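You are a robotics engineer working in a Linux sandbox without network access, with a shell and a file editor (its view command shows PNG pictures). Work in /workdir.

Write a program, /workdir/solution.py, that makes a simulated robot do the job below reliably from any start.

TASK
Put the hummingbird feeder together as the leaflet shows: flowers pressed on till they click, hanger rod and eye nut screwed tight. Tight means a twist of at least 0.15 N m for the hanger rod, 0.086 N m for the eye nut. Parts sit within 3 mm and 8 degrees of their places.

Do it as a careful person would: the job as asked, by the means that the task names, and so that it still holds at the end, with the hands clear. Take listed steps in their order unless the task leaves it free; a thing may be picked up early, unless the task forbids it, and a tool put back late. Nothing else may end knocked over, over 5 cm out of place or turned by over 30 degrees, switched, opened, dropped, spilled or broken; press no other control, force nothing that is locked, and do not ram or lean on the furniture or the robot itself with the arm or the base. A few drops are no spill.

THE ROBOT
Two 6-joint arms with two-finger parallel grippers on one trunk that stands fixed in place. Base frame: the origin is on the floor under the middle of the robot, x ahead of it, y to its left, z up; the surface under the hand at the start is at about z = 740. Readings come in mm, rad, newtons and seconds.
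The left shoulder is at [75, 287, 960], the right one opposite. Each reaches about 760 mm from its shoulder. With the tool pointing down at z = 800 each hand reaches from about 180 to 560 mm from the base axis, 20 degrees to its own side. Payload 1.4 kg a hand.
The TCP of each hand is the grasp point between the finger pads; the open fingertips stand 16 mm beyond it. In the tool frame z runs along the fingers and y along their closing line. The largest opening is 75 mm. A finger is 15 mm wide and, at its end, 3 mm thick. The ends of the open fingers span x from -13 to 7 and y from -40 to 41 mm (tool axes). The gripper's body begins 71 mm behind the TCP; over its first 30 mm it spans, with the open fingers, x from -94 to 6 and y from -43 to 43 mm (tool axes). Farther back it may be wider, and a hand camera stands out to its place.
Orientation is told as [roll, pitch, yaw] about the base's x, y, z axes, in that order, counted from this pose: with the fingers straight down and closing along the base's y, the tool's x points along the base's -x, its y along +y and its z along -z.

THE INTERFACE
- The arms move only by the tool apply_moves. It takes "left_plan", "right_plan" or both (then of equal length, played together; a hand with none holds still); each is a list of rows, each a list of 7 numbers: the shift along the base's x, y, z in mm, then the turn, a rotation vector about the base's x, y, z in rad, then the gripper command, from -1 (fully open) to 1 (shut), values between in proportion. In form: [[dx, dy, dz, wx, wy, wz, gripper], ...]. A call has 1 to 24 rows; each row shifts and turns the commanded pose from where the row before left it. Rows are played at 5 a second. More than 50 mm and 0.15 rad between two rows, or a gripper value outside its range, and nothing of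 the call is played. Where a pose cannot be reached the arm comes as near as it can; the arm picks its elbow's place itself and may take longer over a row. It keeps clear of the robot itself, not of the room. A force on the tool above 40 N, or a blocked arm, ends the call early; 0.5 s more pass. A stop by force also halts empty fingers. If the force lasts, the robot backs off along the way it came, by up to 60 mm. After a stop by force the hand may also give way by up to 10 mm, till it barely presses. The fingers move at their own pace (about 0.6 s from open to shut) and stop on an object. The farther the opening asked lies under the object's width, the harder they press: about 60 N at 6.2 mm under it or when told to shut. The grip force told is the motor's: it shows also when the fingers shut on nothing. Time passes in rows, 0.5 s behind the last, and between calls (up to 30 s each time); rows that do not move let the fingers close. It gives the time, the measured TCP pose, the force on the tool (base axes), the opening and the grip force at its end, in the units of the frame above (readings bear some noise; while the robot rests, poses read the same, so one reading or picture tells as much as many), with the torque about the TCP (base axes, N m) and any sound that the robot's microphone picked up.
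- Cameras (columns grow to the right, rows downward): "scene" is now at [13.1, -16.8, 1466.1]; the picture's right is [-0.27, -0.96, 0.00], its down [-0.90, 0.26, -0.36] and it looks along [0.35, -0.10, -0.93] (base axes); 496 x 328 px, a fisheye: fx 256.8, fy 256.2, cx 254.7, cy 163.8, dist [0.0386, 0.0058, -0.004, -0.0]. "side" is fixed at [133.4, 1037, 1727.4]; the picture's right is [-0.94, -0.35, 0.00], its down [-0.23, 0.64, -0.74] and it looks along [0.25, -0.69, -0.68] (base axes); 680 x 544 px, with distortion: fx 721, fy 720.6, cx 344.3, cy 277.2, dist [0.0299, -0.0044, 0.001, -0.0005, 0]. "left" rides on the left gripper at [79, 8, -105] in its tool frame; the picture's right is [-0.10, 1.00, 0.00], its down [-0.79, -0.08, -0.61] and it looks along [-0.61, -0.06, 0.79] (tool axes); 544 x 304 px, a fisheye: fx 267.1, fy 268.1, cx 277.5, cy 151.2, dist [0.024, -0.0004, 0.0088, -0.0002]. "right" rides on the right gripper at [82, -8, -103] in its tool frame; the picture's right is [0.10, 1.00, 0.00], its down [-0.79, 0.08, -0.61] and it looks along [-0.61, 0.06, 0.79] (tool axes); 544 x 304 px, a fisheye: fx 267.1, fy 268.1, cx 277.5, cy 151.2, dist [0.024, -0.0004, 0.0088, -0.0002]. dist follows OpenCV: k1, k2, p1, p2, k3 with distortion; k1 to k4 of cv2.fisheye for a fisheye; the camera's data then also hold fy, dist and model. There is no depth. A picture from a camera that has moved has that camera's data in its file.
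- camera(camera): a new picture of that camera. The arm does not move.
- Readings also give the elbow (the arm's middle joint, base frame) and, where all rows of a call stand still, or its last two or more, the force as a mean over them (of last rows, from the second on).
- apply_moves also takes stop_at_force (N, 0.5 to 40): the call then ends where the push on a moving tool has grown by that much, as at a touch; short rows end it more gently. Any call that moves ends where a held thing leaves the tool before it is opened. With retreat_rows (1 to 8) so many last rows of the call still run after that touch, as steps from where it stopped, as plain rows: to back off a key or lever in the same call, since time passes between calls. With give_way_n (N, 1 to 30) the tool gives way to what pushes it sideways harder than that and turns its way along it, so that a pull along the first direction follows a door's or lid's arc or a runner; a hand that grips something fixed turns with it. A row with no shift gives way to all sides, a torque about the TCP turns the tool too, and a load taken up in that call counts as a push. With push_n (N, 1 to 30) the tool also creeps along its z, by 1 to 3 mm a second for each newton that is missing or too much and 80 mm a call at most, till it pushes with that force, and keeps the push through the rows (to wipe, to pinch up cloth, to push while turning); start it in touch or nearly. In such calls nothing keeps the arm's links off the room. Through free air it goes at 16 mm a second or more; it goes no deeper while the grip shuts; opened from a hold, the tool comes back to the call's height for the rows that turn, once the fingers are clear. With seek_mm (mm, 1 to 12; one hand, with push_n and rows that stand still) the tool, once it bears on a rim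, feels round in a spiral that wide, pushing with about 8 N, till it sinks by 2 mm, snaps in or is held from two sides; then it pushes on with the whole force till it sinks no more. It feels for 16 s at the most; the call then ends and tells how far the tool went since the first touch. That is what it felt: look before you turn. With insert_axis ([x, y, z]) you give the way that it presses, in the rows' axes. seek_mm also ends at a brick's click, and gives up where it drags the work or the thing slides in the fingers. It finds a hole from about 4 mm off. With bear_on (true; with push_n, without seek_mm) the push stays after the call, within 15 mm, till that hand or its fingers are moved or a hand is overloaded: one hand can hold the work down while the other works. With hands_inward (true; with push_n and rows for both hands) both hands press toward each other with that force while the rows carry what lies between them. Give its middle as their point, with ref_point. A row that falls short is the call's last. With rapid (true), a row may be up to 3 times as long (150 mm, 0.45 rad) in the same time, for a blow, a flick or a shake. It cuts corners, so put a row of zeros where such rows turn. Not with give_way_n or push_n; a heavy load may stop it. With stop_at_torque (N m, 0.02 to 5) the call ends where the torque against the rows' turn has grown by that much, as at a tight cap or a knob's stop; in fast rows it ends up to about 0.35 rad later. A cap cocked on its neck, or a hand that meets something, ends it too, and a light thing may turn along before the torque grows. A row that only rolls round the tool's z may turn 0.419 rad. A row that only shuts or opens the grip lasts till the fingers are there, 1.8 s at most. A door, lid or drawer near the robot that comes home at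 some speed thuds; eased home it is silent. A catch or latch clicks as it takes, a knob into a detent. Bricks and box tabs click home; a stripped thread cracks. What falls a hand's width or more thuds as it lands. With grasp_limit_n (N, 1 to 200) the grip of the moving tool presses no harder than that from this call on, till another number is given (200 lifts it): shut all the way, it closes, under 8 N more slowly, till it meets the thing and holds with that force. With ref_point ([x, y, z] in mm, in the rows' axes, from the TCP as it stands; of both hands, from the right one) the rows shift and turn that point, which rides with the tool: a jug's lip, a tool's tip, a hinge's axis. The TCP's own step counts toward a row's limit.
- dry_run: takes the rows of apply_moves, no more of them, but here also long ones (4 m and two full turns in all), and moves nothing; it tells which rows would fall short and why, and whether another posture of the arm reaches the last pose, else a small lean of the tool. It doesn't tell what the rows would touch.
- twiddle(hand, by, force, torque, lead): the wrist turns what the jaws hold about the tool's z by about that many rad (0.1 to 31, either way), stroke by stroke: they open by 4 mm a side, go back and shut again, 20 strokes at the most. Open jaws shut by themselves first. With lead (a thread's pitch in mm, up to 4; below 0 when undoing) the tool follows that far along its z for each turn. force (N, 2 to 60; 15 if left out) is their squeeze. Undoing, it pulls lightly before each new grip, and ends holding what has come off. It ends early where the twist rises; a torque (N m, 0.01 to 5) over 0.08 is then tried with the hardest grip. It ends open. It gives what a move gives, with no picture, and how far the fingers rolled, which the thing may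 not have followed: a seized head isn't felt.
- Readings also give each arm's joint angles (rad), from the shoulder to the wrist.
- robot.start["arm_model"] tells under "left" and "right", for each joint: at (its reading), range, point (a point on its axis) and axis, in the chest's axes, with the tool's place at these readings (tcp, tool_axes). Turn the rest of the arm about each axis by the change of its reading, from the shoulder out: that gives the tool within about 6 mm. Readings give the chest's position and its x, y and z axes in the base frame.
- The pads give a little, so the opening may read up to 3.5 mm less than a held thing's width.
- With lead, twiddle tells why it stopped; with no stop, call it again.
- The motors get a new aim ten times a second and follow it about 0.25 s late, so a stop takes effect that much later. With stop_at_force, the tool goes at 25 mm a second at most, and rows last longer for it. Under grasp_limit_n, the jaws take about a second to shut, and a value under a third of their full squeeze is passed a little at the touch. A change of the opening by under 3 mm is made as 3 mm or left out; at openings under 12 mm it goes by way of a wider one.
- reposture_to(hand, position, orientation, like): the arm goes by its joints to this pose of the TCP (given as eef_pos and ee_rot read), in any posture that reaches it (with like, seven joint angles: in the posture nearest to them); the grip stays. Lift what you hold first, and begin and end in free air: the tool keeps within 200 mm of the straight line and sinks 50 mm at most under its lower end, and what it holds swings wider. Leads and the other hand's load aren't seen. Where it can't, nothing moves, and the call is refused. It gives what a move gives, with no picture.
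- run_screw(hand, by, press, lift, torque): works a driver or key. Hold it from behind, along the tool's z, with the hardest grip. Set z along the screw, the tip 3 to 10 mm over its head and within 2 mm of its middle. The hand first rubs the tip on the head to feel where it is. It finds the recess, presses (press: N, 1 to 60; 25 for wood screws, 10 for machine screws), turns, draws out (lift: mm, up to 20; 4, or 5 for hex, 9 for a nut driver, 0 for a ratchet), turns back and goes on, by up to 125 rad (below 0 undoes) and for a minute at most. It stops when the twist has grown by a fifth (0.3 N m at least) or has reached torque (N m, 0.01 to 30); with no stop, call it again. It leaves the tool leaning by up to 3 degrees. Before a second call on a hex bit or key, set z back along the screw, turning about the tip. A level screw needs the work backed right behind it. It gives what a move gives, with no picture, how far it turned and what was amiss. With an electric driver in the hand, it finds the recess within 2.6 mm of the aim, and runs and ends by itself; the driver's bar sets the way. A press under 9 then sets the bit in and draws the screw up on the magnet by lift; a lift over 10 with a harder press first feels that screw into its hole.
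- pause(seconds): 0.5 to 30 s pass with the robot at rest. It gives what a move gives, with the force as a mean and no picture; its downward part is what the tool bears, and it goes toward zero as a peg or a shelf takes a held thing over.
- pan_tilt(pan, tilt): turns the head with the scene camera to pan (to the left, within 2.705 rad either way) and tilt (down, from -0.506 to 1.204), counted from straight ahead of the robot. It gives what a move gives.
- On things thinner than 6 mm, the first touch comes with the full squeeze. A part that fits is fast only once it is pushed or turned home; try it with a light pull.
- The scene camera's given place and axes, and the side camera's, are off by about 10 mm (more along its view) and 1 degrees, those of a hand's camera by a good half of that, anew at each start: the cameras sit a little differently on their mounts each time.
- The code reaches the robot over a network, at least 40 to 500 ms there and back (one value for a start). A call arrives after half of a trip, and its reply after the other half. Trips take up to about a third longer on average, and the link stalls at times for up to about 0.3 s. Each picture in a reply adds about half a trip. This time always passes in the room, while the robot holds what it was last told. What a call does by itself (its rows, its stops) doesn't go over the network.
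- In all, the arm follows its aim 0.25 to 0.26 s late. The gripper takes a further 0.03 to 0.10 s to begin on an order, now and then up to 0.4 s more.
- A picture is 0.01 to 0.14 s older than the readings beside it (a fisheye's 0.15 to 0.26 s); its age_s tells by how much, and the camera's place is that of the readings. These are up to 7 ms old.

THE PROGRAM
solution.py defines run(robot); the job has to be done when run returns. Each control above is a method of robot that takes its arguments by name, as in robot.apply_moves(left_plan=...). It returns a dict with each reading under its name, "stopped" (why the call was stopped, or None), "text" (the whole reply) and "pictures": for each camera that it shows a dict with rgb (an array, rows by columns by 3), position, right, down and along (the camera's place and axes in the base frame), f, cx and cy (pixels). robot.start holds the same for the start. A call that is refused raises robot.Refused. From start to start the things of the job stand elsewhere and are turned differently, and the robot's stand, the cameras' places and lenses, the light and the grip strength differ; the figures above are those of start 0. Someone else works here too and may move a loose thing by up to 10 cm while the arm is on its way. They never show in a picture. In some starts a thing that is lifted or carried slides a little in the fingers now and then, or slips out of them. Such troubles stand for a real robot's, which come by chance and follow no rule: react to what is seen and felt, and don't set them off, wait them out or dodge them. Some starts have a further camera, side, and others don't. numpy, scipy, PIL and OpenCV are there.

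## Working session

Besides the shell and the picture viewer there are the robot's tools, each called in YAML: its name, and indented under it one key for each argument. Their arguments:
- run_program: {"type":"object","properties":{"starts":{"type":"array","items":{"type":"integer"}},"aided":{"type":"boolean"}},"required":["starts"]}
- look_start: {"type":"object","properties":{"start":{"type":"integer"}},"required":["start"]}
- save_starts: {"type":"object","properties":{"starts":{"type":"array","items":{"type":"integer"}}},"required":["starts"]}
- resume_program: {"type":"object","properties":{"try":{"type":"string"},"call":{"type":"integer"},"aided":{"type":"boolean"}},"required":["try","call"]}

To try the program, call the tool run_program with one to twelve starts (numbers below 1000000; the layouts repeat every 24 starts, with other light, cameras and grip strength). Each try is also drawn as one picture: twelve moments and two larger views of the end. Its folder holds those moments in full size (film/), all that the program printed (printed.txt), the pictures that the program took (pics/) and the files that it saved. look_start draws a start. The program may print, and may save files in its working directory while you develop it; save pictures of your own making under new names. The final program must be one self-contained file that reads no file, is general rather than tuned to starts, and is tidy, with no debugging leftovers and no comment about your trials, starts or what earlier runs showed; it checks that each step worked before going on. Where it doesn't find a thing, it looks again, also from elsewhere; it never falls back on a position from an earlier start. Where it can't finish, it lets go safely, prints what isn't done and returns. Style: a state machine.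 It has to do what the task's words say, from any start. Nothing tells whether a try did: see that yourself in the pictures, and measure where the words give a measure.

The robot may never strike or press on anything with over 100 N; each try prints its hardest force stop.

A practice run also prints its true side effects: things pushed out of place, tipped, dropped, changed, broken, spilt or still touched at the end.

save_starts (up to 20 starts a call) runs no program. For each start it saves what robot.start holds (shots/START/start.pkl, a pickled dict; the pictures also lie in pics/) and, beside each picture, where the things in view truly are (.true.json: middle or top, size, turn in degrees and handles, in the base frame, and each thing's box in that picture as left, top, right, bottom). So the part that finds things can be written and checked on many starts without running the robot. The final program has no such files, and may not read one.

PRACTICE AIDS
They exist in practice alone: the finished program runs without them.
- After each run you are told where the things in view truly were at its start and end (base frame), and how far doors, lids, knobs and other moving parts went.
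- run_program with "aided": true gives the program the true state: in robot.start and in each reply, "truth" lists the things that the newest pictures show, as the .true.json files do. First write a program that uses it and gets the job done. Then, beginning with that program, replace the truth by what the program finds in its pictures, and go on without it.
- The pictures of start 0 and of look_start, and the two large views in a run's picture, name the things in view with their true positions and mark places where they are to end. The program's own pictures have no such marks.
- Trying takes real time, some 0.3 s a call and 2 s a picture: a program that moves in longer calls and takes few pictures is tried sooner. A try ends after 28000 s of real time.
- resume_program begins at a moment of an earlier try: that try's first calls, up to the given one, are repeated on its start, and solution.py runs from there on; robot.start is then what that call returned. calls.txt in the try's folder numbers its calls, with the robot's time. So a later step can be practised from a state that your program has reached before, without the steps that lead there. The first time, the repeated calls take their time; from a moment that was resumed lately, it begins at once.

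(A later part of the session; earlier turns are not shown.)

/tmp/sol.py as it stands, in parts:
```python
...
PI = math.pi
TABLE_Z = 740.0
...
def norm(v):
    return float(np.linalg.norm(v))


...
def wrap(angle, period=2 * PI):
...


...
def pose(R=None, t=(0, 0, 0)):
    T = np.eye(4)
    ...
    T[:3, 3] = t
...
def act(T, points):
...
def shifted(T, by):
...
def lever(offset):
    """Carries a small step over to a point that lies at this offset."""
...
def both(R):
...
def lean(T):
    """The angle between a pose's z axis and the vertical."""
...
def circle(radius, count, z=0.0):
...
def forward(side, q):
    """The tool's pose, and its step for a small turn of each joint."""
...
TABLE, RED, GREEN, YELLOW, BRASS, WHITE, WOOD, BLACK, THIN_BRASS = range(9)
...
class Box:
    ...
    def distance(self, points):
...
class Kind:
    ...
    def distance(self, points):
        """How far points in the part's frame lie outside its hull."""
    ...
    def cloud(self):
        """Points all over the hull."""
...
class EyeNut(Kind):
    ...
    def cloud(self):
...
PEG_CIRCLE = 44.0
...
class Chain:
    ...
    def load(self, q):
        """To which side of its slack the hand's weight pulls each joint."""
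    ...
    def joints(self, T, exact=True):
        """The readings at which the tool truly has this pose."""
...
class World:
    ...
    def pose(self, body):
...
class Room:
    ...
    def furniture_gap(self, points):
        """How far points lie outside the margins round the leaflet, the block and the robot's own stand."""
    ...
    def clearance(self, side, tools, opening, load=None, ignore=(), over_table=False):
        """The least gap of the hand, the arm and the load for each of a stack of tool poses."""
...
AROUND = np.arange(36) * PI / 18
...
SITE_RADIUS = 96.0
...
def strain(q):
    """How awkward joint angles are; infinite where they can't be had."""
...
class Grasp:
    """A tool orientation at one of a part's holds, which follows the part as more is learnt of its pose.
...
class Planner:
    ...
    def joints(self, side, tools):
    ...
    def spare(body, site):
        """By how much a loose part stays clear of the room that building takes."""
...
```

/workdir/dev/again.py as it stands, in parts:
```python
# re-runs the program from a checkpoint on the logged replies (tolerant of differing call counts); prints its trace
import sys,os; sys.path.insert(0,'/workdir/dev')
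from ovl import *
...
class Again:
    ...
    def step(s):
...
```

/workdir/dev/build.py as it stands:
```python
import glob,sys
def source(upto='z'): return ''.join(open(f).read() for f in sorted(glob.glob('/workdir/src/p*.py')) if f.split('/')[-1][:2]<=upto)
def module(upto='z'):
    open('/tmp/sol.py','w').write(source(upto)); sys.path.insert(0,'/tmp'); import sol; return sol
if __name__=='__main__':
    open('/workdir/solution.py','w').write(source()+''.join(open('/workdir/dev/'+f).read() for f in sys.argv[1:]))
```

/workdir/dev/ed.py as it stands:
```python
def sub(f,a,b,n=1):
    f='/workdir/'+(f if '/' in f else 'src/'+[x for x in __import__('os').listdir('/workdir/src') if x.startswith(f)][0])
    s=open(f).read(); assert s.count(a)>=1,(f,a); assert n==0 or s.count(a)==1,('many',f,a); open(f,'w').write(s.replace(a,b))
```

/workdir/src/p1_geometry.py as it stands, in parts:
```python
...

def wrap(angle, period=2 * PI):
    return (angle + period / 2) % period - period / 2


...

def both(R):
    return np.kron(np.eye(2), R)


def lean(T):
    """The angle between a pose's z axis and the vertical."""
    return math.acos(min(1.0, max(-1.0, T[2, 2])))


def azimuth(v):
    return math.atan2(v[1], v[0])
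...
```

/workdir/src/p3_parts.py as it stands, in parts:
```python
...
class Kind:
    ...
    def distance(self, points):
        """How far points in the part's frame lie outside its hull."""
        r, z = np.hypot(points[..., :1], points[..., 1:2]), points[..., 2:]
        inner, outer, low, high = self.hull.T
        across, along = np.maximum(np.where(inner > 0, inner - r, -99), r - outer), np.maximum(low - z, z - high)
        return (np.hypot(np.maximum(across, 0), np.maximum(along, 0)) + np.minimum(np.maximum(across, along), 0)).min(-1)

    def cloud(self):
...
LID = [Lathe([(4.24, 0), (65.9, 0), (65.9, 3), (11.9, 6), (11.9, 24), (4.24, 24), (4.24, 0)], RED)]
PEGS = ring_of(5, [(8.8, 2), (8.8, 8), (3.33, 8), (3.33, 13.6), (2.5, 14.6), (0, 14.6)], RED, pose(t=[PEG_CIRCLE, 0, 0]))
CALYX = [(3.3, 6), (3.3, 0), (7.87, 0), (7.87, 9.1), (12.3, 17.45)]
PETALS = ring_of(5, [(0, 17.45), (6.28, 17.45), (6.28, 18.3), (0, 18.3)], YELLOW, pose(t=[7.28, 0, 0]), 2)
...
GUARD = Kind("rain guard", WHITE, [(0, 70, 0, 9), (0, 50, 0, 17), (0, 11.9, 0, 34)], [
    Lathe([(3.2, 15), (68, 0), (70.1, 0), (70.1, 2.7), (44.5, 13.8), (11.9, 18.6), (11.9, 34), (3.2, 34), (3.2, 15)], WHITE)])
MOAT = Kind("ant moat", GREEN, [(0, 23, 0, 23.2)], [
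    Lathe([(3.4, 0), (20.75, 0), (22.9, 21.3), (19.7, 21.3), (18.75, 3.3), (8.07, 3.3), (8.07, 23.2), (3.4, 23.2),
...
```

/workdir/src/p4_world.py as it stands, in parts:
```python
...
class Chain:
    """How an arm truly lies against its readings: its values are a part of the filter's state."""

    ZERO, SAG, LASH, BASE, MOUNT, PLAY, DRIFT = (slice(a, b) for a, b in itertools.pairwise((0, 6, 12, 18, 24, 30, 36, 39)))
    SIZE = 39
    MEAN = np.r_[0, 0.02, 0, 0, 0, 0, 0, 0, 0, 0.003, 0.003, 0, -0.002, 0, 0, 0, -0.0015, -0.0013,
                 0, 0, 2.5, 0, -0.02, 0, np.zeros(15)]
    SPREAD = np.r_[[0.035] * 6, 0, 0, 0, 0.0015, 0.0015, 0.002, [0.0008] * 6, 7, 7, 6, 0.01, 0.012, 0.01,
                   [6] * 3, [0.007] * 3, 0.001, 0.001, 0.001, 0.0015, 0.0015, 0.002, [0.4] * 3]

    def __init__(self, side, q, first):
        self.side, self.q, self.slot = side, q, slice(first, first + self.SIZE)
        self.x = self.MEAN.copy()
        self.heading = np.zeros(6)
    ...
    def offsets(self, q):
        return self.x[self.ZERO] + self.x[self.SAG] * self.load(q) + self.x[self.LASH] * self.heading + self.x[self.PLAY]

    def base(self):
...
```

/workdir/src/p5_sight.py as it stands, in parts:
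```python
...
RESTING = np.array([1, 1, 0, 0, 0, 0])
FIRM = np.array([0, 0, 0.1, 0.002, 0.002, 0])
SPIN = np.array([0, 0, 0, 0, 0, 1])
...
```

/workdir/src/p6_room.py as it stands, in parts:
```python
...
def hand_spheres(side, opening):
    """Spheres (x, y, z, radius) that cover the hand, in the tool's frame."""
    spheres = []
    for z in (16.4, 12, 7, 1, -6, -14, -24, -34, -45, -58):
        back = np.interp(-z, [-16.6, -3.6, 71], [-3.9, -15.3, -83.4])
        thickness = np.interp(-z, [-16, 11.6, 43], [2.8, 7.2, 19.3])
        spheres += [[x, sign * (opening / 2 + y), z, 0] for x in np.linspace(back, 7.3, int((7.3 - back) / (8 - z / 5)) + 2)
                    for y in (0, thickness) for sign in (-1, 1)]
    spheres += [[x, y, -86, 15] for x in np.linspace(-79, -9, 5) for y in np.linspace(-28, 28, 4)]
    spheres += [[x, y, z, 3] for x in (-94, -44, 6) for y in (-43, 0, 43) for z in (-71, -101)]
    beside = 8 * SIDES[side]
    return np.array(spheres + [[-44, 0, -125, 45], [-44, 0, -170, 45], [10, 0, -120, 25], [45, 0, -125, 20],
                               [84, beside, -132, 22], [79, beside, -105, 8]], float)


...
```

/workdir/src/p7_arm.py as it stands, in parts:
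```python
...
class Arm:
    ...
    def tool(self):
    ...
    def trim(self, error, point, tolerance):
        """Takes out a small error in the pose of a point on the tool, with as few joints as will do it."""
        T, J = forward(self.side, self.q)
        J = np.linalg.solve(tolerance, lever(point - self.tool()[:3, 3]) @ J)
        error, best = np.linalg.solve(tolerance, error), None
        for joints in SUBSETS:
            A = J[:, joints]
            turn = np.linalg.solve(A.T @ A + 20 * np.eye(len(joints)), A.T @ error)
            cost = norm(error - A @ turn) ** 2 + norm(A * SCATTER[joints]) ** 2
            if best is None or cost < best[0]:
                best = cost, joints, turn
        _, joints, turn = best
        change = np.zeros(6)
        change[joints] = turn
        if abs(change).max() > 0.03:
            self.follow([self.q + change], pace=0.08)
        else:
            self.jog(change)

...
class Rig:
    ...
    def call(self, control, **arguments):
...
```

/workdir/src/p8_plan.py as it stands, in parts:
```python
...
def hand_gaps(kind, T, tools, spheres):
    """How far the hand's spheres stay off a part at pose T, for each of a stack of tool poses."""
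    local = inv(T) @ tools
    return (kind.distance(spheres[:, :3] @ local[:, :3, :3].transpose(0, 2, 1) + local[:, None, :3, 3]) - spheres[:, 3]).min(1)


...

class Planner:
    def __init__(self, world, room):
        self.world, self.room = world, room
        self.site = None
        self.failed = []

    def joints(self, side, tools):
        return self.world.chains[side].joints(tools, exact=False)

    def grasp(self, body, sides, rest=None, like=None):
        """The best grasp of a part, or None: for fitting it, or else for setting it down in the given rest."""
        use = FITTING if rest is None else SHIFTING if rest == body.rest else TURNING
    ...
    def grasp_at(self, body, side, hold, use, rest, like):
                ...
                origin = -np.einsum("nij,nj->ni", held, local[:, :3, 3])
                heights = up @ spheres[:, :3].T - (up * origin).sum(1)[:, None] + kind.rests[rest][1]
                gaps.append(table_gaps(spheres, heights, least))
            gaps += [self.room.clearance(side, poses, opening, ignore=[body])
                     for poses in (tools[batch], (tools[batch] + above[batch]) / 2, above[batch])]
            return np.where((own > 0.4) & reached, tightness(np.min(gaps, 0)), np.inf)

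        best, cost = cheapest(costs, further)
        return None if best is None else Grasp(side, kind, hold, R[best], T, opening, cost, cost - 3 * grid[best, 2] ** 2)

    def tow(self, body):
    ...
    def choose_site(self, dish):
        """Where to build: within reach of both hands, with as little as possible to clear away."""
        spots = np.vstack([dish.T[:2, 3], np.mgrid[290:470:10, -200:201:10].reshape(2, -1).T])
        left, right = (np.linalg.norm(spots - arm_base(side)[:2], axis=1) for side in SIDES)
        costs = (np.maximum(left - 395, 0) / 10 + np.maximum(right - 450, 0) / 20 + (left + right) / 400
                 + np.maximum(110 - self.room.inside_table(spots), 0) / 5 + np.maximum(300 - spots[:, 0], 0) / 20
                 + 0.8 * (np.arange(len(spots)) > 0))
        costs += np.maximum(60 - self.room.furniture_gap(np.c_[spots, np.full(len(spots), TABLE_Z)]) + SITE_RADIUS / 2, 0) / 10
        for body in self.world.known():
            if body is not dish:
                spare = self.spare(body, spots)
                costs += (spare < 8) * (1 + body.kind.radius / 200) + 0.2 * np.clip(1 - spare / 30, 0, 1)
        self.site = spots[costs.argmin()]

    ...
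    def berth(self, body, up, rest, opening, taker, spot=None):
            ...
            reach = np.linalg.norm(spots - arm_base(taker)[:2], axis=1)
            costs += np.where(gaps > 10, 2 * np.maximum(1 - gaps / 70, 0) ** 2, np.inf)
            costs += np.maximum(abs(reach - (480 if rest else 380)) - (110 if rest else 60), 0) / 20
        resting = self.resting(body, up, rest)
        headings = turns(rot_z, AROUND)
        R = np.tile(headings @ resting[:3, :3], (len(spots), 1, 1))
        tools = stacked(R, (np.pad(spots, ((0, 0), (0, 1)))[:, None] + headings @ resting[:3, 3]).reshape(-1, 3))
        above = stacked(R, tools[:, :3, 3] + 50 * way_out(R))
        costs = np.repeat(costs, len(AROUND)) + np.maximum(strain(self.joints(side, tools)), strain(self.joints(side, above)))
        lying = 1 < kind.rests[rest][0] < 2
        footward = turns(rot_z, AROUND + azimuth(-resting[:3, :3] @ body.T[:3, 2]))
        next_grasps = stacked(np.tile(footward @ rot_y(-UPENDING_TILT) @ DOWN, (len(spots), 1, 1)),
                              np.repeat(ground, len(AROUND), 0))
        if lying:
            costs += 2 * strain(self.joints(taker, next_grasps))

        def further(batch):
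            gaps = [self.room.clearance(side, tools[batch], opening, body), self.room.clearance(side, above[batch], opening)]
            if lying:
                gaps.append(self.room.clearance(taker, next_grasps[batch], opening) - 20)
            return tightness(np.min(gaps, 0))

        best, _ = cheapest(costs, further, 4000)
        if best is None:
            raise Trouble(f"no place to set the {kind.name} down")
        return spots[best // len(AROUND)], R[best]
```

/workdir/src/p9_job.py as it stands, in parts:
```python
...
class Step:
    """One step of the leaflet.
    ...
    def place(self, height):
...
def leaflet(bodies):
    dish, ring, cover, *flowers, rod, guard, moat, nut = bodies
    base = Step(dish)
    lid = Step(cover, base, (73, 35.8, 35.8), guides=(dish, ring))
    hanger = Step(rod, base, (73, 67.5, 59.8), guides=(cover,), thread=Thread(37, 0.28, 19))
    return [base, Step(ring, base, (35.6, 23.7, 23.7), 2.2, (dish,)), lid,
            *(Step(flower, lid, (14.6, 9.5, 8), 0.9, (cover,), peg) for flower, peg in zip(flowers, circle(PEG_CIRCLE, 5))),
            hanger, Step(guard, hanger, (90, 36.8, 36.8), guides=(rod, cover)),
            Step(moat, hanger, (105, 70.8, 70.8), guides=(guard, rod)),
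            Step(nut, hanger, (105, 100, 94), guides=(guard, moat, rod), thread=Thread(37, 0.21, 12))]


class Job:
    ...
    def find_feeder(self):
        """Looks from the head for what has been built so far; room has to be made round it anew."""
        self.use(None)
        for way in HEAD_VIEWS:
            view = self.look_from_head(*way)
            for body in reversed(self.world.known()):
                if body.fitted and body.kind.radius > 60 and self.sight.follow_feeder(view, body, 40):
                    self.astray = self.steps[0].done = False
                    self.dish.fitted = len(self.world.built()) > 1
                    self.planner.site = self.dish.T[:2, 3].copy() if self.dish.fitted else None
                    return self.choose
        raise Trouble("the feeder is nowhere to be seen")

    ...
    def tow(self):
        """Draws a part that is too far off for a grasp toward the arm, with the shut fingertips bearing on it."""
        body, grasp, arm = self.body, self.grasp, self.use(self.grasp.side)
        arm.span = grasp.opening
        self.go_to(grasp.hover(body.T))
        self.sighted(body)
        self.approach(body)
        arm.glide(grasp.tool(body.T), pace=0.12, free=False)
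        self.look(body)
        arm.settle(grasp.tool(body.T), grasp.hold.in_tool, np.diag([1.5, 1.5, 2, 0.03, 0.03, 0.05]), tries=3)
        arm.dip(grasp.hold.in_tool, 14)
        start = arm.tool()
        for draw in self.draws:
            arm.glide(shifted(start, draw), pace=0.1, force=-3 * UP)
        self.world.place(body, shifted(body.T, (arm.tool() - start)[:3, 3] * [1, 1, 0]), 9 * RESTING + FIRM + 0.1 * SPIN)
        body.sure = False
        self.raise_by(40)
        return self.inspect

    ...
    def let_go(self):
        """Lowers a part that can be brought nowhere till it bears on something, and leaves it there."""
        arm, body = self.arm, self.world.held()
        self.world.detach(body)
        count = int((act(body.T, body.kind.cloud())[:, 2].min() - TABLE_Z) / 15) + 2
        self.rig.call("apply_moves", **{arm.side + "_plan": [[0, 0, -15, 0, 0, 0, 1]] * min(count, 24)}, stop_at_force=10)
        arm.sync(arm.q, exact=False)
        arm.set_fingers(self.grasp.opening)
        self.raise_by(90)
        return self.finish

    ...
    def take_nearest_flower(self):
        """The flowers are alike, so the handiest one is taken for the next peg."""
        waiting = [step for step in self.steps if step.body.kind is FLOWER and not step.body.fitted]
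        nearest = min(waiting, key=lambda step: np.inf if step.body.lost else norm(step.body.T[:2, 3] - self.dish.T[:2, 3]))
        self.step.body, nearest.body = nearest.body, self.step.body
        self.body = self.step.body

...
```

```bash
cd /workdir && cat > /tmp/e.py <<'E'
import sys; sys.path.insert(0,'/workdir/dev')
from ed import *
sub('p1','''def lean(T):
    """The angle between a pose's z axis and the vertical."""
    return math.acos(min(1.0, max(-1.0, T[2, 2])))


''','')
sub('p1','''def wrap(angle, period=2 * PI):
    return (angle + period / 2) % period - period / 2
''','''def wrap(angle):
    return (angle + PI) % (2 * PI) - PI
''')
sub('p1','''def both(R):
''','''def both(R):
    """Turns the shift and the turn of a step alike."""
''')
sub('p7','''        T, J = forward(self.side, self.q)
        J = np.linalg.solve(tolerance, lever(point - self.tool()[:3, 3]) @ J)
''','''        J = np.linalg.solve(tolerance, lever(point - self.tool()[:3, 3]) @ forward(self.side, self.q)[1])
''')
sub('p3','''        return (np.hypot(np.maximum(across, 0), np.maximum(along, 0)) + np.minimum(np.maximum(across, along), 0)).min(-1)
''','''        outside = np.hypot(np.maximum(across, 0), np.maximum(along, 0))
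        return (outside + np.minimum(np.maximum(across, along), 0)).min(-1)
''')
sub('p3','''(2.5, 14.6), (0, 14.6)], RED, pose(t=[PEG_CIRCLE, 0, 0]))''','''(2.5, 14.6), (0, 14.6)], RED,
               pose(t=[PEG_CIRCLE, 0, 0]))''')
sub('p3','''(11.9, 34), (3.2, 34), (3.2, 15)], WHITE)])''','''(11.9, 34), (3.2, 34),
           (3.2, 15)], WHITE)])''')
sub('p4','''    ZERO, SAG, LASH, BASE, MOUNT, PLAY, DRIFT = (slice(a, b) for a, b in itertools.pairwise((0, 6, 12, 18, 24, 30, 36, 39)))
    SIZE = 39
''','''    ZERO, SAG, LASH, BASE, MOUNT, PLAY = (slice(first, first + 6) for first in range(0, 36, 6))
    DRIFT, SIZE = slice(36, 39), 39
''')
sub('p4','''        return self.x[self.ZERO] + self.x[self.SAG] * self.load(q) + self.x[self.LASH] * self.heading + self.x[self.PLAY]
''','''        x = self.x
        return x[self.ZERO] + x[self.SAG] * self.load(q) + x[self.LASH] * self.heading + x[self.PLAY]
''')
sub('p6','''        spheres += [[x, sign * (opening / 2 + y), z, 0] for x in np.linspace(back, 7.3, int((7.3 - back) / (8 - z / 5)) + 2)
                    for y in (0, thickness) for sign in (-1, 1)]
''','''        across = np.linspace(back, 7.3, int((7.3 - back) / (8 - z / 5)) + 2)
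        spheres += [[x, sign * (opening / 2 + y), z, 0] for x in across for y in (0, thickness) for sign in (-1, 1)]
''')
sub('p8','''    return (kind.distance(spheres[:, :3] @ local[:, :3, :3].transpose(0, 2, 1) + local[:, None, :3, 3]) - spheres[:, 3]).min(1)
''','''    centres = spheres[:, :3] @ local[:, :3, :3].transpose(0, 2, 1) + local[:, None, :3, 3]
    return (kind.distance(centres) - spheres[:, 3]).min(1)
''')
sub('p8','''        return None if best is None else Grasp(side, kind, hold, R[best], T, opening, cost, cost - 3 * grid[best, 2] ** 2)
''','''        if best is None:
            return None
        return Grasp(side, kind, hold, R[best], T, opening, cost, cost - 3 * grid[best, 2] ** 2)
''')
sub('p8','''        costs += np.maximum(60 - self.room.furniture_gap(np.c_[spots, np.full(len(spots), TABLE_Z)]) + SITE_RADIUS / 2, 0) / 10
''','''        gaps = self.room.furniture_gap(np.c_[spots, np.full(len(spots), TABLE_Z)])
        costs += np.maximum(60 - gaps + SITE_RADIUS / 2, 0) / 10
''')
sub('p8','''        costs = np.repeat(costs, len(AROUND)) + np.maximum(strain(self.joints(side, tools)), strain(self.joints(side, above)))
''','''        costs = np.repeat(costs, len(AROUND))
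        costs += np.maximum(strain(self.joints(side, tools)), strain(self.joints(side, above)))
''')
sub('p8','''            gaps = [self.room.clearance(side, tools[batch], opening, body), self.room.clearance(side, above[batch], opening)]
''','''            gaps = [self.room.clearance(side, tools[batch], opening, body),
                    self.room.clearance(side, above[batch], opening)]
''')
sub('p8','''class Planner:
''','''class Planner:
    """Chooses grasps and places that the arms can reach with room to spare."""

''')
sub('p9','''    return [base, Step(ring, base, (35.6, 23.7, 23.7), 2.2, (dish,)), lid,
            *(Step(flower, lid, (14.6, 9.5, 8), 0.9, (cover,), peg) for flower, peg in zip(flowers, circle(PEG_CIRCLE, 5))),
''','''    pegs = circle(PEG_CIRCLE, 5)
    return [base, Step(ring, base, (35.6, 23.7, 23.7), 2.2, (dish,)), lid,
            *(Step(flower, lid, (14.6, 9.5, 8), 0.9, (cover,), peg) for flower, peg in zip(flowers, pegs)),
''')
sub('p9','''        self.world.place(body, shifted(body.T, (arm.tool() - start)[:3, 3] * [1, 1, 0]), 9 * RESTING + FIRM + 0.1 * SPIN)
''','''        drawn = (arm.tool() - start)[:3, 3] * [1, 1, 0]
        self.world.place(body, shifted(body.T, drawn), 9 * RESTING + FIRM + 0.1 * SPIN)
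''')
sub('p9','''        count = int((act(body.T, body.kind.cloud())[:, 2].min() - TABLE_Z) / 15) + 2
        self.rig.call("apply_moves", **{arm.side + "_plan": [[0, 0, -15, 0, 0, 0, 1]] * min(count, 24)}, stop_at_force=10)
''','''        count = min(24, int((act(body.T, body.kind.cloud())[:, 2].min() - TABLE_Z) / 15) + 2)
        self.rig.call("apply_moves", **{arm.side + "_plan": [[0, 0, -15, 0, 0, 0, 1]] * count}, stop_at_force=10)
''')
sub('p9','''        nearest = min(waiting, key=lambda step: np.inf if step.body.lost else norm(step.body.T[:2, 3] - self.dish.T[:2, 3]))
''','''        site = self.dish.T[:2, 3]
        nearest = min(waiting, key=lambda step: np.inf if step.body.lost else norm(step.body.T[:2, 3] - site))
''')
E
python /tmp/e.py && grep -n "wrap(" src/*.py && python dev/build.py && python dev/lint.py && python dev/build.py trace.py && python dev/again.py 032_start22 100 125 | tail -12 | cut -c1-160
```

```text
src/p1_geometry.py:35:def wrap(angle):
src/p9_job.py:344:            back = wrap(azimuth(R[:, 0]) - azimuth(arm.tool()[:, 0]) - PI + 0.5) + PI - 0.5
unused ['_', '__init__']
 100 FIT cove t=172 
 103   look right 0.1s cove:0.85/37/0.2 ring:0.89/146/1.7 dish:0.84/39/0.9 +4  inhand [ 1.2 -0.1 26.2] [   -0.7     6.7 -1000. ] 
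 106   look right 0.1s ring:0.93/57/1.2 cove:0.88/48/0.1 +3  inhand [ 1.3 -0.1 26.1] [   -1.8     7.  -1000. ] rel -0.23 0.00 h 79.50 tilt -1 3
 116   settled [  0.3   0.1   1.   -9.4   1.3 -17.4] rel 0.44 1.01 h 75.82 tilt -1 -9
 117   dip rel -1.37 -1.37 h 72.09 tilt 6 2 [-1.0, -2.4, 0.0]
 118   look right 0.1s ring:0.91/72/1.0 cove:0.85/46/0.2 +3  inhand [ 1.3 -0.  26.1] [   -2.2     6.4 -1000. ] rel -1.84 -1.69 h 71.86 tilt 7 4
 119   glide [ 1.7  0.5 -1.8] rel -1.81 -0.66 h 80.26 tilt 5 4 [-2.3, -6.1, -0.3]
 120   look right 0.1s ring:0.92/57/0.9 cove:0.87/48/0.0 +3  inhand [ 1.3 -0.  26.1] [   -2.5     6.4 -1000. ] rel -1.77 -0.06 h 80.33 tilt 5 3
 126 TROUBLE End()
```

run_program:
  starts: [240,242,244,245,246,247,248,252,253,255,257,263]

```text
start 240: the program ran to its end; ended at 1561 s after 778 calls; force stops 0; side effects: none; picture: runs/033_start240/film.png
truly, at the start (base frame, mm): nectar dish middle [528.0, -49.0, 776.0], turned -84.0 degrees; perch ring middle [460.0, 187.0, 750.0], turned -101.0 degrees; feeder cover middle [519.0, -503.0, 752.0], turned 17.0 degrees; rain guard middle [398.0, 409.0, 757.0], turned 158.0 degrees; ant moat middle [481.0, -171.0, 752.0], turned 84.0 degrees; feeding flower middle [400.0, -182.0, 749.0], turned 77.0 degrees; feeding flower middle [460.0, -284.0, 749.0], turned 69.0 degrees; feeding flower middle [537.0, -340.0, 749.0], turned -39.0 degrees; feeding flower middle [379.0, -302.0, 749.0], turned 66.0 degrees; feeding flower middle [697.0, -261.0, 749.0], turned 22.0 degrees; hanger rod middle [659.0, 346.0, 797.0], turned -86.0 degrees; eye nut middle [539.0, 400.0, 748.0], turned 129.0 degrees
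truly, at the end (base frame, mm): nectar dish middle [303.0, 5.0, 776.0], turned -136.0 degrees; perch ring middle [302.0, 6.0, 774.0], turned 153.0 degrees; feeder cover middle [303.0, 6.0, 788.0], turned -52.0 degrees; rain guard middle [303.0, 6.0, 853.0], turned 89.0 degrees; ant moat middle [303.0, 5.0, 881.0], turned 93.0 degrees; feeding flower middle [318.0, -36.0, 794.0], turned 74.0 degrees; feeding flower middle [315.0, 48.0, 794.0], turned 52.0 degrees; feeding flower middle [267.0, 31.0, 794.0], turned -78.0 degrees; feeding flower middle [347.0, 7.0, 794.0], turned -5.0 degrees; feeding flower middle [268.0, -21.0, 794.0], turned -38.0 degrees; hanger rod middle [303.0, 5.0, 852.0], turned -117.0 degrees; eye nut middle [303.0, 5.0, 918.0], turned 14.0 degrees
The feeder is put together.
real 2325s cpu 39s

start 242: the program ran to its end; ended at 1501 s after 749 calls; force stops 0; side effects: none; picture: runs/033_start242/film.png
truly, at the start (base frame, mm): nectar dish middle [561.0, -19.0, 776.0], turned -95.0 degrees; perch ring middle [471.0, 242.0, 750.0], turned -97.0 degrees; feeder cover middle [341.0, 4.0, 752.0], turned -167.0 degrees; rain guard middle [421.0, 502.0, 757.0], turned 104.0 degrees; ant moat middle [497.0, -314.0, 752.0], turned -178.0 degrees; feeding flower middle [246.0, -155.0, 749.0], turned 54.0 degrees; feeding flower middle [393.0, -248.0, 749.0], turned 80.0 degrees; feeding flower middle [657.0, -170.0, 749.0], turned -164.0 degrees; feeding flower middle [585.0, -231.0, 749.0], turned -113.0 degrees; feeding flower middle [453.0, -457.0, 749.0], turned -98.0 degrees; hanger rod middle [658.0, 377.0, 797.0], turned -78.0 degrees; eye nut middle [660.0, 185.0, 748.0], turned -46.0 degrees
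truly, at the end (base frame, mm): nectar dish middle [300.0, 7.0, 776.0], turned -137.0 degrees; perch ring middle [300.0, 8.0, 774.0], turned -176.0 degrees; feeder cover middle [299.0, 8.0, 788.0], turned 127.0 degrees; rain guard middle [300.0, 7.0, 853.0], turned -56.0 degrees; ant moat middle [300.0, 7.0, 881.0], turned -166.0 degrees; feeding flower middle [335.0, -18.0, 794.0], turned 63.0 degrees; feeding flower middle [334.0, 34.0, 794.0], turned 27.0 degrees; feeding flower middle [255.0, 7.0, 794.0], turned 110.0 degrees; feeding flower middle [285.0, 49.0, 794.0], turned 3.0 degrees; feeding flower middle [287.0, -34.0, 794.0], turned -102.0 degrees; hanger rod middle [300.0, 7.0, 852.0], turned -103.0 degrees; eye nut middle [300.0, 7.0, 918.0], turned 18.0 degrees
The feeder is put together.
real 2259s cpu 39s

start 244: the program ran to its end; ended at 1526 s after 750 calls; force stops 0; side effects: none; picture: runs/033_start244/film.png
truly, at the start (base frame, mm): nectar dish middle [426.0, -44.0, 776.0], turned -91.0 degrees; perch ring middle [369.0, 199.0, 750.0], turned -176.0 degrees; feeder cover middle [500.0, -243.0, 752.0], turned -2.0 degrees; rain guard middle [345.0, 438.0, 757.0], turned -6.0 degrees; ant moat middle [392.0, -449.0, 752.0], turned -11.0 degrees; feeding flower middle [541.0, -107.0, 749.0], turned -51.0 degrees; feeding flower middle [345.0, -237.0, 749.0], turned 157.0 degrees; feeding flower middle [619.0, -37.0, 749.0], turned 176.0 degrees; feeding flower middle [629.0, -92.0, 749.0], turned -1.0 degrees; feeding flower middle [421.0, -354.0, 749.0], turned -5.0 degrees; hanger rod middle [568.0, 225.0, 797.0], turned -65.0 degrees; eye nut middle [603.0, 393.0, 748.0], turned -64.0 degrees; drilled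 block middle [580.0, 198.0, 746.0], turned -65.0 degrees
truly, at the end (base frame, mm): nectar dish middle [293.0, 14.0, 776.0], turned -155.0 degrees; perch ring middle [293.0, 15.0, 774.0], turned 103.0 degrees; feeder cover middle [292.0, 14.0, 788.0], turned -44.0 degrees; rain guard middle [293.0, 15.0, 853.0], turned -123.0 degrees; ant moat middle [292.0, 15.0, 881.0], turned -29.0 degrees; feeding flower middle [336.0, 22.0, 794.0], turned -46.0 degrees; feeding flower middle [313.0, -25.0, 794.0], turned 174.0 degrees; feeding flower middle [298.0, 58.0, 794.0], turned 131.0 degrees; feeding flower middle [253.0, 33.0, 794.0], turned -112.0 degrees; feeding flower middle [262.0, -18.0, 794.0], turned -39.0 degrees; hanger rod middle [293.0, 14.0, 852.0], turned 175.0 degrees; eye nut middle [293.0, 14.0, 918.0], turned 6.0 degrees
The feeder is put together.
real 2352s cpu 53s

start 245: the program ran to its end; ended at 1738 s after 768 calls; force stops 0; side effects: none; picture: runs/033_start245/film.png
truly, at the start (base frame, mm): nectar dish middle [488.0, 7.0, 776.0], turned -91.0 degrees; perch ring middle [494.0, 206.0, 750.0], turned -87.0 degrees; feeder cover middle [532.0, -207.0, 752.0], turned -99.0 degrees; rain guard middle [382.0, 410.0, 757.0], turned -5.0 degrees; ant moat middle [625.0, -353.0, 752.0], turned 156.0 degrees; feeding flower middle [341.0, -101.0, 749.0], turned -24.0 degrees; feeding flower middle [369.0, -7.0, 749.0], turned 157.0 degrees; feeding flower middle [329.0, -238.0, 749.0], turned -25.0 degrees; feeding flower middle [336.0, -422.0, 749.0], turned -44.0 degrees; feeding flower middle [459.0, -483.0, 749.0], turned 155.0 degrees; hanger rod middle [699.0, 341.0, 797.0], turned -119.0 degrees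; eye nut middle [694.0, 421.0, 748.0], turned 84.0 degrees
truly, at the end (base frame, mm): nectar dish middle [297.0, 71.0, 776.0], turned 165.0 degrees; perch ring middle [298.0, 71.0, 774.0], turned 161.0 degrees; feeder cover middle [297.0, 71.0, 788.0], turned -98.0 degrees; rain guard middle [297.0, 71.0, 853.0], turned -117.0 degrees; ant moat middle [296.0, 71.0, 881.0], turned 77.0 degrees; feeding flower middle [289.0, 114.0, 794.0], turned -51.0 degrees; feeding flower middle [335.0, 92.0, 794.0], turned 157.0 degrees; feeding flower middle [253.0, 77.0, 794.0], turned -137.0 degrees; feeding flower middle [278.0, 32.0, 794.0], turned -48.0 degrees; feeding flower middle [328.0, 41.0, 794.0], turned -138.0 degrees; hanger rod middle [297.0, 71.0, 852.0], turned -157.0 degrees; eye nut middle [297.0, 71.0, 918.0], turned -175.0 degrees
The feeder is put together.
real 2564s cpu 41s

start 246: the program ran to its end; ended at 1503 s after 758 calls; force stops 0; side effects: none; picture: runs/033_start246/film.png
truly, at the start (base frame, mm): nectar dish middle [596.0, 98.0, 776.0], turned -8.0 degrees; perch ring middle [572.0, 325.0, 750.0], turned -89.0 degrees; feeder cover middle [317.0, 62.0, 752.0], turned 129.0 degrees; rain guard middle [493.0, 532.0, 757.0], turned 169.0 degrees; ant moat middle [447.0, -185.0, 752.0], turned 158.0 degrees; feeding flower middle [563.0, -330.0, 749.0], turned -157.0 degrees; feeding flower middle [533.0, -101.0, 749.0], turned 151.0 degrees; feeding flower middle [468.0, -252.0, 749.0], turned -61.0 degrees; feeding flower middle [669.0, -134.0, 749.0], turned -77.0 degrees; feeding flower middle [366.0, -223.0, 749.0], turned -122.0 degrees; hanger rod middle [729.0, 409.0, 797.0], turned -96.0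 degrees; eye nut middle [265.0, 221.0, 748.0], turned -16.0 degrees
truly, at the end (base frame, mm): nectar dish middle [300.0, 1.0, 776.0], turned -121.0 degrees; perch ring middle [301.0, 2.0, 774.0], turned 83.0 degrees; feeder cover middle [300.0, 2.0, 788.0], turned 46.0 degrees; rain guard middle [300.0, 2.0, 853.0], turned -54.0 degrees; ant moat middle [301.0, 1.0, 881.0], turned 115.0 degrees; feeding flower middle [257.0, 8.0, 794.0], turned 32.0 degrees; feeding flower middle [332.0, -28.0, 794.0], turned 66.0 degrees; feeding flower middle [339.0, 23.0, 794.0], turned -130.0 degrees; feeding flower middle [292.0, 45.0, 794.0], turned -90.0 degrees; feeding flower middle [281.0, -38.0, 794.0], turned -156.0 degrees; hanger rod middle [300.0, 1.0, 852.0], turned -136.0 degrees; eye nut middle [300.0, 1.0, 918.0], turned 11.0 degrees
The feeder is put together.
real 2340s cpu 39s

start 247: the program ran to its end; ended at 1515 s after 761 calls; force stops 0; side effects: none; picture: runs/033_start247/film.png
truly, at the start (base frame, mm): nectar dish middle [420.0, 45.0, 776.0], turned 111.0 degrees; perch ring middle [494.0, 277.0, 750.0], turned -80.0 degrees; feeder cover middle [512.0, -139.0, 752.0], turned -172.0 degrees; rain guard middle [554.0, 508.0, 757.0], turned 102.0 degrees; ant moat middle [344.0, -436.0, 752.0], turned -93.0 degrees; feeding flower middle [529.0, -270.0, 749.0], turned 133.0 degrees; feeding flower middle [271.0, -185.0, 749.0], turned -98.0 degrees; feeding flower middle [563.0, 18.0, 749.0], turned -139.0 degrees; feeding flower middle [346.0, -271.0, 749.0], turned -122.0 degrees; feeding flower middle [505.0, -331.0, 749.0], turned 145.0 degrees; hanger rod middle [702.0, 373.0, 797.0], turned -108.0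 degrees; eye nut middle [584.0, 102.0, 748.0], turned -61.0 degrees
truly, at the end (base frame, mm): nectar dish middle [297.0, -2.0, 776.0], turned 20.0 degrees; perch ring middle [298.0, -1.0, 774.0], turned 163.0 degrees; feeder cover middle [297.0, -1.0, 788.0], turned 100.0 degrees; rain guard middle [297.0, -1.0, 853.0], turned -95.0 degrees; ant moat middle [297.0, -2.0, 881.0], turned -61.0 degrees; feeding flower middle [258.0, 18.0, 794.0], turned 61.0 degrees; feeding flower middle [318.0, -40.0, 794.0], turned -102.0 degrees; feeding flower middle [340.0, 7.0, 794.0], turned 164.0 degrees; feeding flower middle [303.0, 43.0, 794.0], turned -137.0 degrees; feeding flower middle [267.0, -33.0, 794.0], turned 111.0 degrees; hanger rod middle [297.0, -2.0, 852.0], turned -138.0 degrees; eye nut middle [297.0, -2.0, 918.0], turned -66.0 degrees
The feeder is put together.
real 2274s cpu 38s

start 248: the program ran to its end; ended at 1473 s after 757 calls; force stops 0; side effects: none; picture: runs/033_start248/film.png
truly, at the start (base frame, mm): nectar dish middle [316.0, 41.0, 776.0], turned 102.0 degrees; perch ring middle [424.0, 278.0, 750.0], turned -18.0 degrees; feeder cover middle [633.0, -351.0, 752.0], turned 33.0 degrees; rain guard middle [422.0, 494.0, 757.0], turned -173.0 degrees; ant moat middle [489.0, -209.0, 752.0], turned 85.0 degrees; feeding flower middle [586.0, -185.0, 749.0], turned 157.0 degrees; feeding flower middle [621.0, -130.0, 749.0], turned -26.0 degrees; feeding flower middle [519.0, -109.0, 749.0], turned 133.0 degrees; feeding flower middle [403.0, -374.0, 749.0], turned 112.0 degrees; feeding flower middle [478.0, 12.0, 749.0], turned 34.0 degrees; hanger rod middle [605.0, 359.0, 797.0], turned -94.0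 degrees; eye nut middle [584.0, -13.0, 748.0], turned 18.0 degrees; drilled block middle [603.0, 329.0, 746.0], turned -94.0 degrees
truly, at the end (base frame, mm): nectar dish middle [323.0, 37.0, 776.0], turned 32.0 degrees; perch ring middle [324.0, 38.0, 774.0], turned -121.0 degrees; feeder cover middle [322.0, 37.0, 788.0], turned 17.0 degrees; rain guard middle [322.0, 37.0, 853.0], turned 20.0 degrees; ant moat middle [323.0, 37.0, 881.0], turned 11.0 degrees; feeding flower middle [286.0, 12.0, 794.0], turned 98.0 degrees; feeding flower middle [287.0, 64.0, 794.0], turned -9.0 degrees; feeding flower middle [336.0, 79.0, 794.0], turned 166.0 degrees; feeding flower middle [335.0, -5.0, 794.0], turned 141.0 degrees; feeding flower middle [366.0, 36.0, 794.0], turned 75.0 degrees; hanger rod middle [323.0, 37.0, 852.0], turned -119.0 degrees; eye nut middle [323.0, 37.0, 918.0], turned 17.0 degrees
The feeder is put together.
real 2281s cpu 41s

start 252: the program ran to its end; ended at 1518 s after 765 calls; force stops 0; side effects: none; picture: runs/033_start252/film.png
truly, at the start (base frame, mm): nectar dish middle [452.0, 81.0, 776.0], turned -91.0 degrees; perch ring middle [502.0, 276.0, 750.0], turned -92.0 degrees; feeder cover middle [489.0, -115.0, 752.0], turned -75.0 degrees; rain guard middle [432.0, 522.0, 757.0], turned 32.0 degrees; ant moat middle [660.0, -126.0, 752.0], turned 49.0 degrees; feeding flower middle [564.0, 7.0, 749.0], turned 86.0 degrees; feeding flower middle [299.0, 3.0, 749.0], turned -99.0 degrees; feeding flower middle [400.0, -402.0, 749.0], turned -84.0 degrees; feeding flower middle [555.0, -376.0, 749.0], turned 48.0 degrees; feeding flower middle [337.0, -176.0, 749.0], turned -118.0 degrees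; hanger rod middle [620.0, 503.0, 797.0], turned -94.0 degrees; eye nut middle [686.0, 330.0, 748.0], turned -111.0 degrees
truly, at the end (base frame, mm): nectar dish middle [304.0, 7.0, 776.0], turned -179.0 degrees; perch ring middle [305.0, 9.0, 774.0], turned -180.0 degrees; feeder cover middle [304.0, 8.0, 788.0], turned -119.0 degrees; rain guard middle [304.0, 8.0, 853.0], turned -78.0 degrees; ant moat middle [304.0, 7.0, 881.0], turned 36.0 degrees; feeding flower middle [312.0, 51.0, 794.0], turned -13.0 degrees; feeding flower middle [348.0, 13.0, 794.0], turned -131.0 degrees; feeding flower middle [265.0, 29.0, 794.0], turned -97.0 degrees; feeding flower middle [272.0, -22.0, 794.0], turned -43.0 degrees; feeding flower middle [323.0, -32.0, 794.0], turned -120.0 degrees; hanger rod middle [304.0, 7.0, 852.0], turned -151.0 degrees; eye nut middle [304.0, 7.0, 918.0], turned 171.0 degrees
The feeder is put together.
real 2358s cpu 40s

start 253: the program ran to its end; ended at 1704 s after 776 calls; force stops 0; side effects: none; picture: runs/033_start253/film.png
truly, at the start (base frame, mm): nectar dish middle [479.0, -59.0, 776.0], turned -178.0 degrees; perch ring middle [468.0, 132.0, 750.0], turned 2.0 degrees; feeder cover middle [302.0, -158.0, 752.0], turned 85.0 degrees; rain guard middle [308.0, 389.0, 757.0], turned 75.0 degrees; ant moat middle [514.0, -337.0, 752.0], turned 47.0 degrees; feeding flower middle [433.0, -526.0, 749.0], turned -91.0 degrees; feeding flower middle [666.0, -281.0, 749.0], turned -120.0 degrees; feeding flower middle [372.0, -377.0, 749.0], turned -91.0 degrees; feeding flower middle [525.0, -411.0, 749.0], turned -145.0 degrees; feeding flower middle [650.0, -438.0, 749.0], turned 180.0 degrees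; hanger rod middle [597.0, 356.0, 797.0], turned -101.0 degrees; eye nut middle [616.0, -71.0, 748.0], turned 73.0 degrees; drilled block middle [592.0, 327.0, 746.0], turned -101.0 degrees
truly, at the end (base frame, mm): nectar dish middle [303.0, 48.0, 776.0], turned 153.0 degrees; perch ring middle [303.0, 48.0, 774.0], turned -90.0 degrees; feeder cover middle [303.0, 47.0, 788.0], turned 21.0 degrees; rain guard middle [303.0, 48.0, 853.0], turned -32.0 degrees; ant moat middle [303.0, 48.0, 881.0], turned -15.0 degrees; feeding flower middle [266.0, 71.0, 794.0], turned -126.0 degrees; feeding flower middle [347.0, 50.0, 794.0], turned 152.0 degrees; feeding flower middle [319.0, 6.0, 794.0], turned -62.0 degrees; feeding flower middle [315.0, 90.0, 794.0], turned -97.0 degrees; feeding flower middle [269.0, 19.0, 794.0], turned 145.0 degrees; hanger rod middle [303.0, 48.0, 852.0], turned -137.0 degrees; eye nut middle [303.0, 48.0, 918.0], turned 11.0 degrees
Trouble: stopped in row 7 (right hand): the held thing left the tool; the commanded pose is now the measured one.
The feeder is put together.
real 2462s cpu 40s

start 255: the program ran to its end; ended at 1558 s after 798 calls; force stops 0; side effects: none; picture: runs/033_start255/film.png
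truly, at the start (base frame, mm): nectar dish middle [428.0, -42.0, 776.0], turned -180.0 degrees; perch ring middle [509.0, 174.0, 750.0], turned -88.0 degrees; feeder cover middle [708.0, -436.0, 752.0], turned -13.0 degrees; rain guard middle [390.0, 384.0, 757.0], turned 175.0 degrees; ant moat middle [433.0, -172.0, 752.0], turned 40.0 degrees; feeding flower middle [453.0, -304.0, 749.0], turned -114.0 degrees; feeding flower middle [542.0, -113.0, 749.0], turned -9.0 degrees; feeding flower middle [355.0, -374.0, 749.0], turned 161.0 degrees; feeding flower middle [550.0, -9.0, 749.0], turned -157.0 degrees; feeding flower middle [549.0, -247.0, 749.0], turned -139.0 degrees; hanger rod middle [726.0, 281.0, 797.0], turned -83.0 degrees; eye nut middle [636.0, 389.0, 748.0], turned -60.0 degrees
truly, at the end (base frame, mm): nectar dish middle [306.0, -7.0, 776.0], turned 143.0 degrees; perch ring middle [307.0, -7.0, 774.0], turned 160.0 degrees; feeder cover middle [306.0, -7.0, 788.0], turned -1.0 degrees; rain guard middle [306.0, -7.0, 853.0], turned 12.0 degrees; ant moat middle [306.0, -7.0, 881.0], turned 52.0 degrees; feeding flower middle [281.0, 29.0, 794.0], turned -88.0 degrees; feeding flower middle [332.0, 28.0, 794.0], turned 28.0 degrees; feeding flower middle [305.0, -51.0, 794.0], turned 172.0 degrees; feeding flower middle [347.0, -21.0, 794.0], turned -116.0 degrees; feeding flower middle [264.0, -19.0, 794.0], turned -50.0 degrees; hanger rod middle [306.0, -7.0, 852.0], turned -84.0 degrees; eye nut middle [306.0, -7.0, 918.0], turned -151.0 degrees
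The feeder is put together.
real 2347s cpu 41s

start 257: the program ran to its end; ended at 1625 s after 775 calls; force stops 0; side effects: none; picture: runs/033_start257/film.png
truly, at the start (base frame, mm): nectar dish middle [494.0, 109.0, 776.0], turned 88.0 degrees; perch ring middle [469.0, 332.0, 750.0], turned -112.0 degrees; feeder cover middle [440.0, -118.0, 752.0], turned -98.0 degrees; rain guard middle [392.0, 588.0, 757.0], turned 0.0 degrees; ant moat middle [511.0, -288.0, 752.0], turned 109.0 degrees; feeding flower middle [310.0, -319.0, 749.0], turned -150.0 degrees; feeding flower middle [620.0, 0.0, 749.0], turned 6.0 degrees; feeding flower middle [605.0, -106.0, 749.0], turned 113.0 degrees; feeding flower middle [314.0, -196.0, 749.0], turned -144.0 degrees; feeding flower middle [419.0, -309.0, 749.0], turned -24.0 degrees; hanger rod middle [708.0, 414.0, 797.0], turned -50.0 degrees; eye nut middle [638.0, 140.0, 748.0], turned 89.0 degrees
truly, at the end (base frame, mm): nectar dish middle [304.0, 37.0, 776.0], turned -8.0 degrees; perch ring middle [305.0, 38.0, 774.0], turned 131.0 degrees; feeder cover middle [304.0, 37.0, 788.0], turned -147.0 degrees; rain guard middle [304.0, 37.0, 853.0], turned -137.0 degrees; ant moat middle [303.0, 37.0, 881.0], turned 61.0 degrees; feeding flower middle [331.0, 71.0, 794.0], turned 11.0 degrees; feeding flower middle [280.0, 74.0, 794.0], turned 106.0 degrees; feeding flower middle [345.0, 21.0, 794.0], turned 90.0 degrees; feeding flower middle [301.0, -7.0, 794.0], turned -18.0 degrees; hanger rod middle [304.0, 37.0, 852.0], turned -71.0 degrees; eye nut middle [304.0, 37.0, 918.0], turned -167.0 degrees
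The feeder is put together.
real 2418s cpu 41s

start 263: the program ran to its end; ended at 1499 s after 734 calls; force stops 0; side effects: none; picture: runs/033_start263/film.png
truly, at the start (base frame, mm): nectar dish middle [349.0, 83.0, 776.0], turned -18.0 degrees; perch ring middle [469.0, 319.0, 750.0], turned -68.0 degrees; feeder cover middle [295.0, -291.0, 752.0], turned -176.0 degrees; rain guard middle [462.0, 553.0, 757.0], turned 162.0 degrees; ant moat middle [517.0, 35.0, 752.0], turned -89.0 degrees; feeding flower middle [407.0, -101.0, 749.0], turned 84.0 degrees; feeding flower middle [571.0, -75.0, 749.0], turned 111.0 degrees; feeding flower middle [534.0, 137.0, 749.0], turned 175.0 degrees; feeding flower middle [467.0, -209.0, 749.0], turned -17.0 degrees; feeding flower middle [647.0, -118.0, 749.0], turned -40.0 degrees; hanger rod middle [714.0, 427.0, 797.0], turned -63.0 degrees; eye nut middle [675.0, 540.0, 748.0], turned -61.0 degrees
truly, at the end (base frame, mm): nectar dish middle [307.0, 33.0, 776.0], turned -124.0 degrees; perch ring middle [309.0, 33.0, 774.0], turned 146.0 degrees; feeder cover middle [306.0, 33.0, 788.0], turned 136.0 degrees; rain guard middle [306.0, 33.0, 853.0], turned 101.0 degrees; ant moat middle [307.0, 33.0, 881.0], turned -38.0 degrees; feeding flower middle [346.0, 13.0, 794.0], turned -51.0 degrees; feeding flower middle [263.0, 25.0, 794.0], turned 12.0 degrees; feeding flower middle [337.0, 64.0, 794.0], turned -122.0 degrees; feeding flower middle [286.0, 71.0, 794.0], turned -14.0 degrees; feeding flower middle [300.0, -11.0, 794.0], turned -71.0 degrees; hanger rod middle [307.0, 33.0, 852.0], turned -110.0 degrees; eye nut middle [307.0, 33.0, 918.0], turned -170.0 degrees
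The feeder is put together.
real 2305s cpu 41s
```

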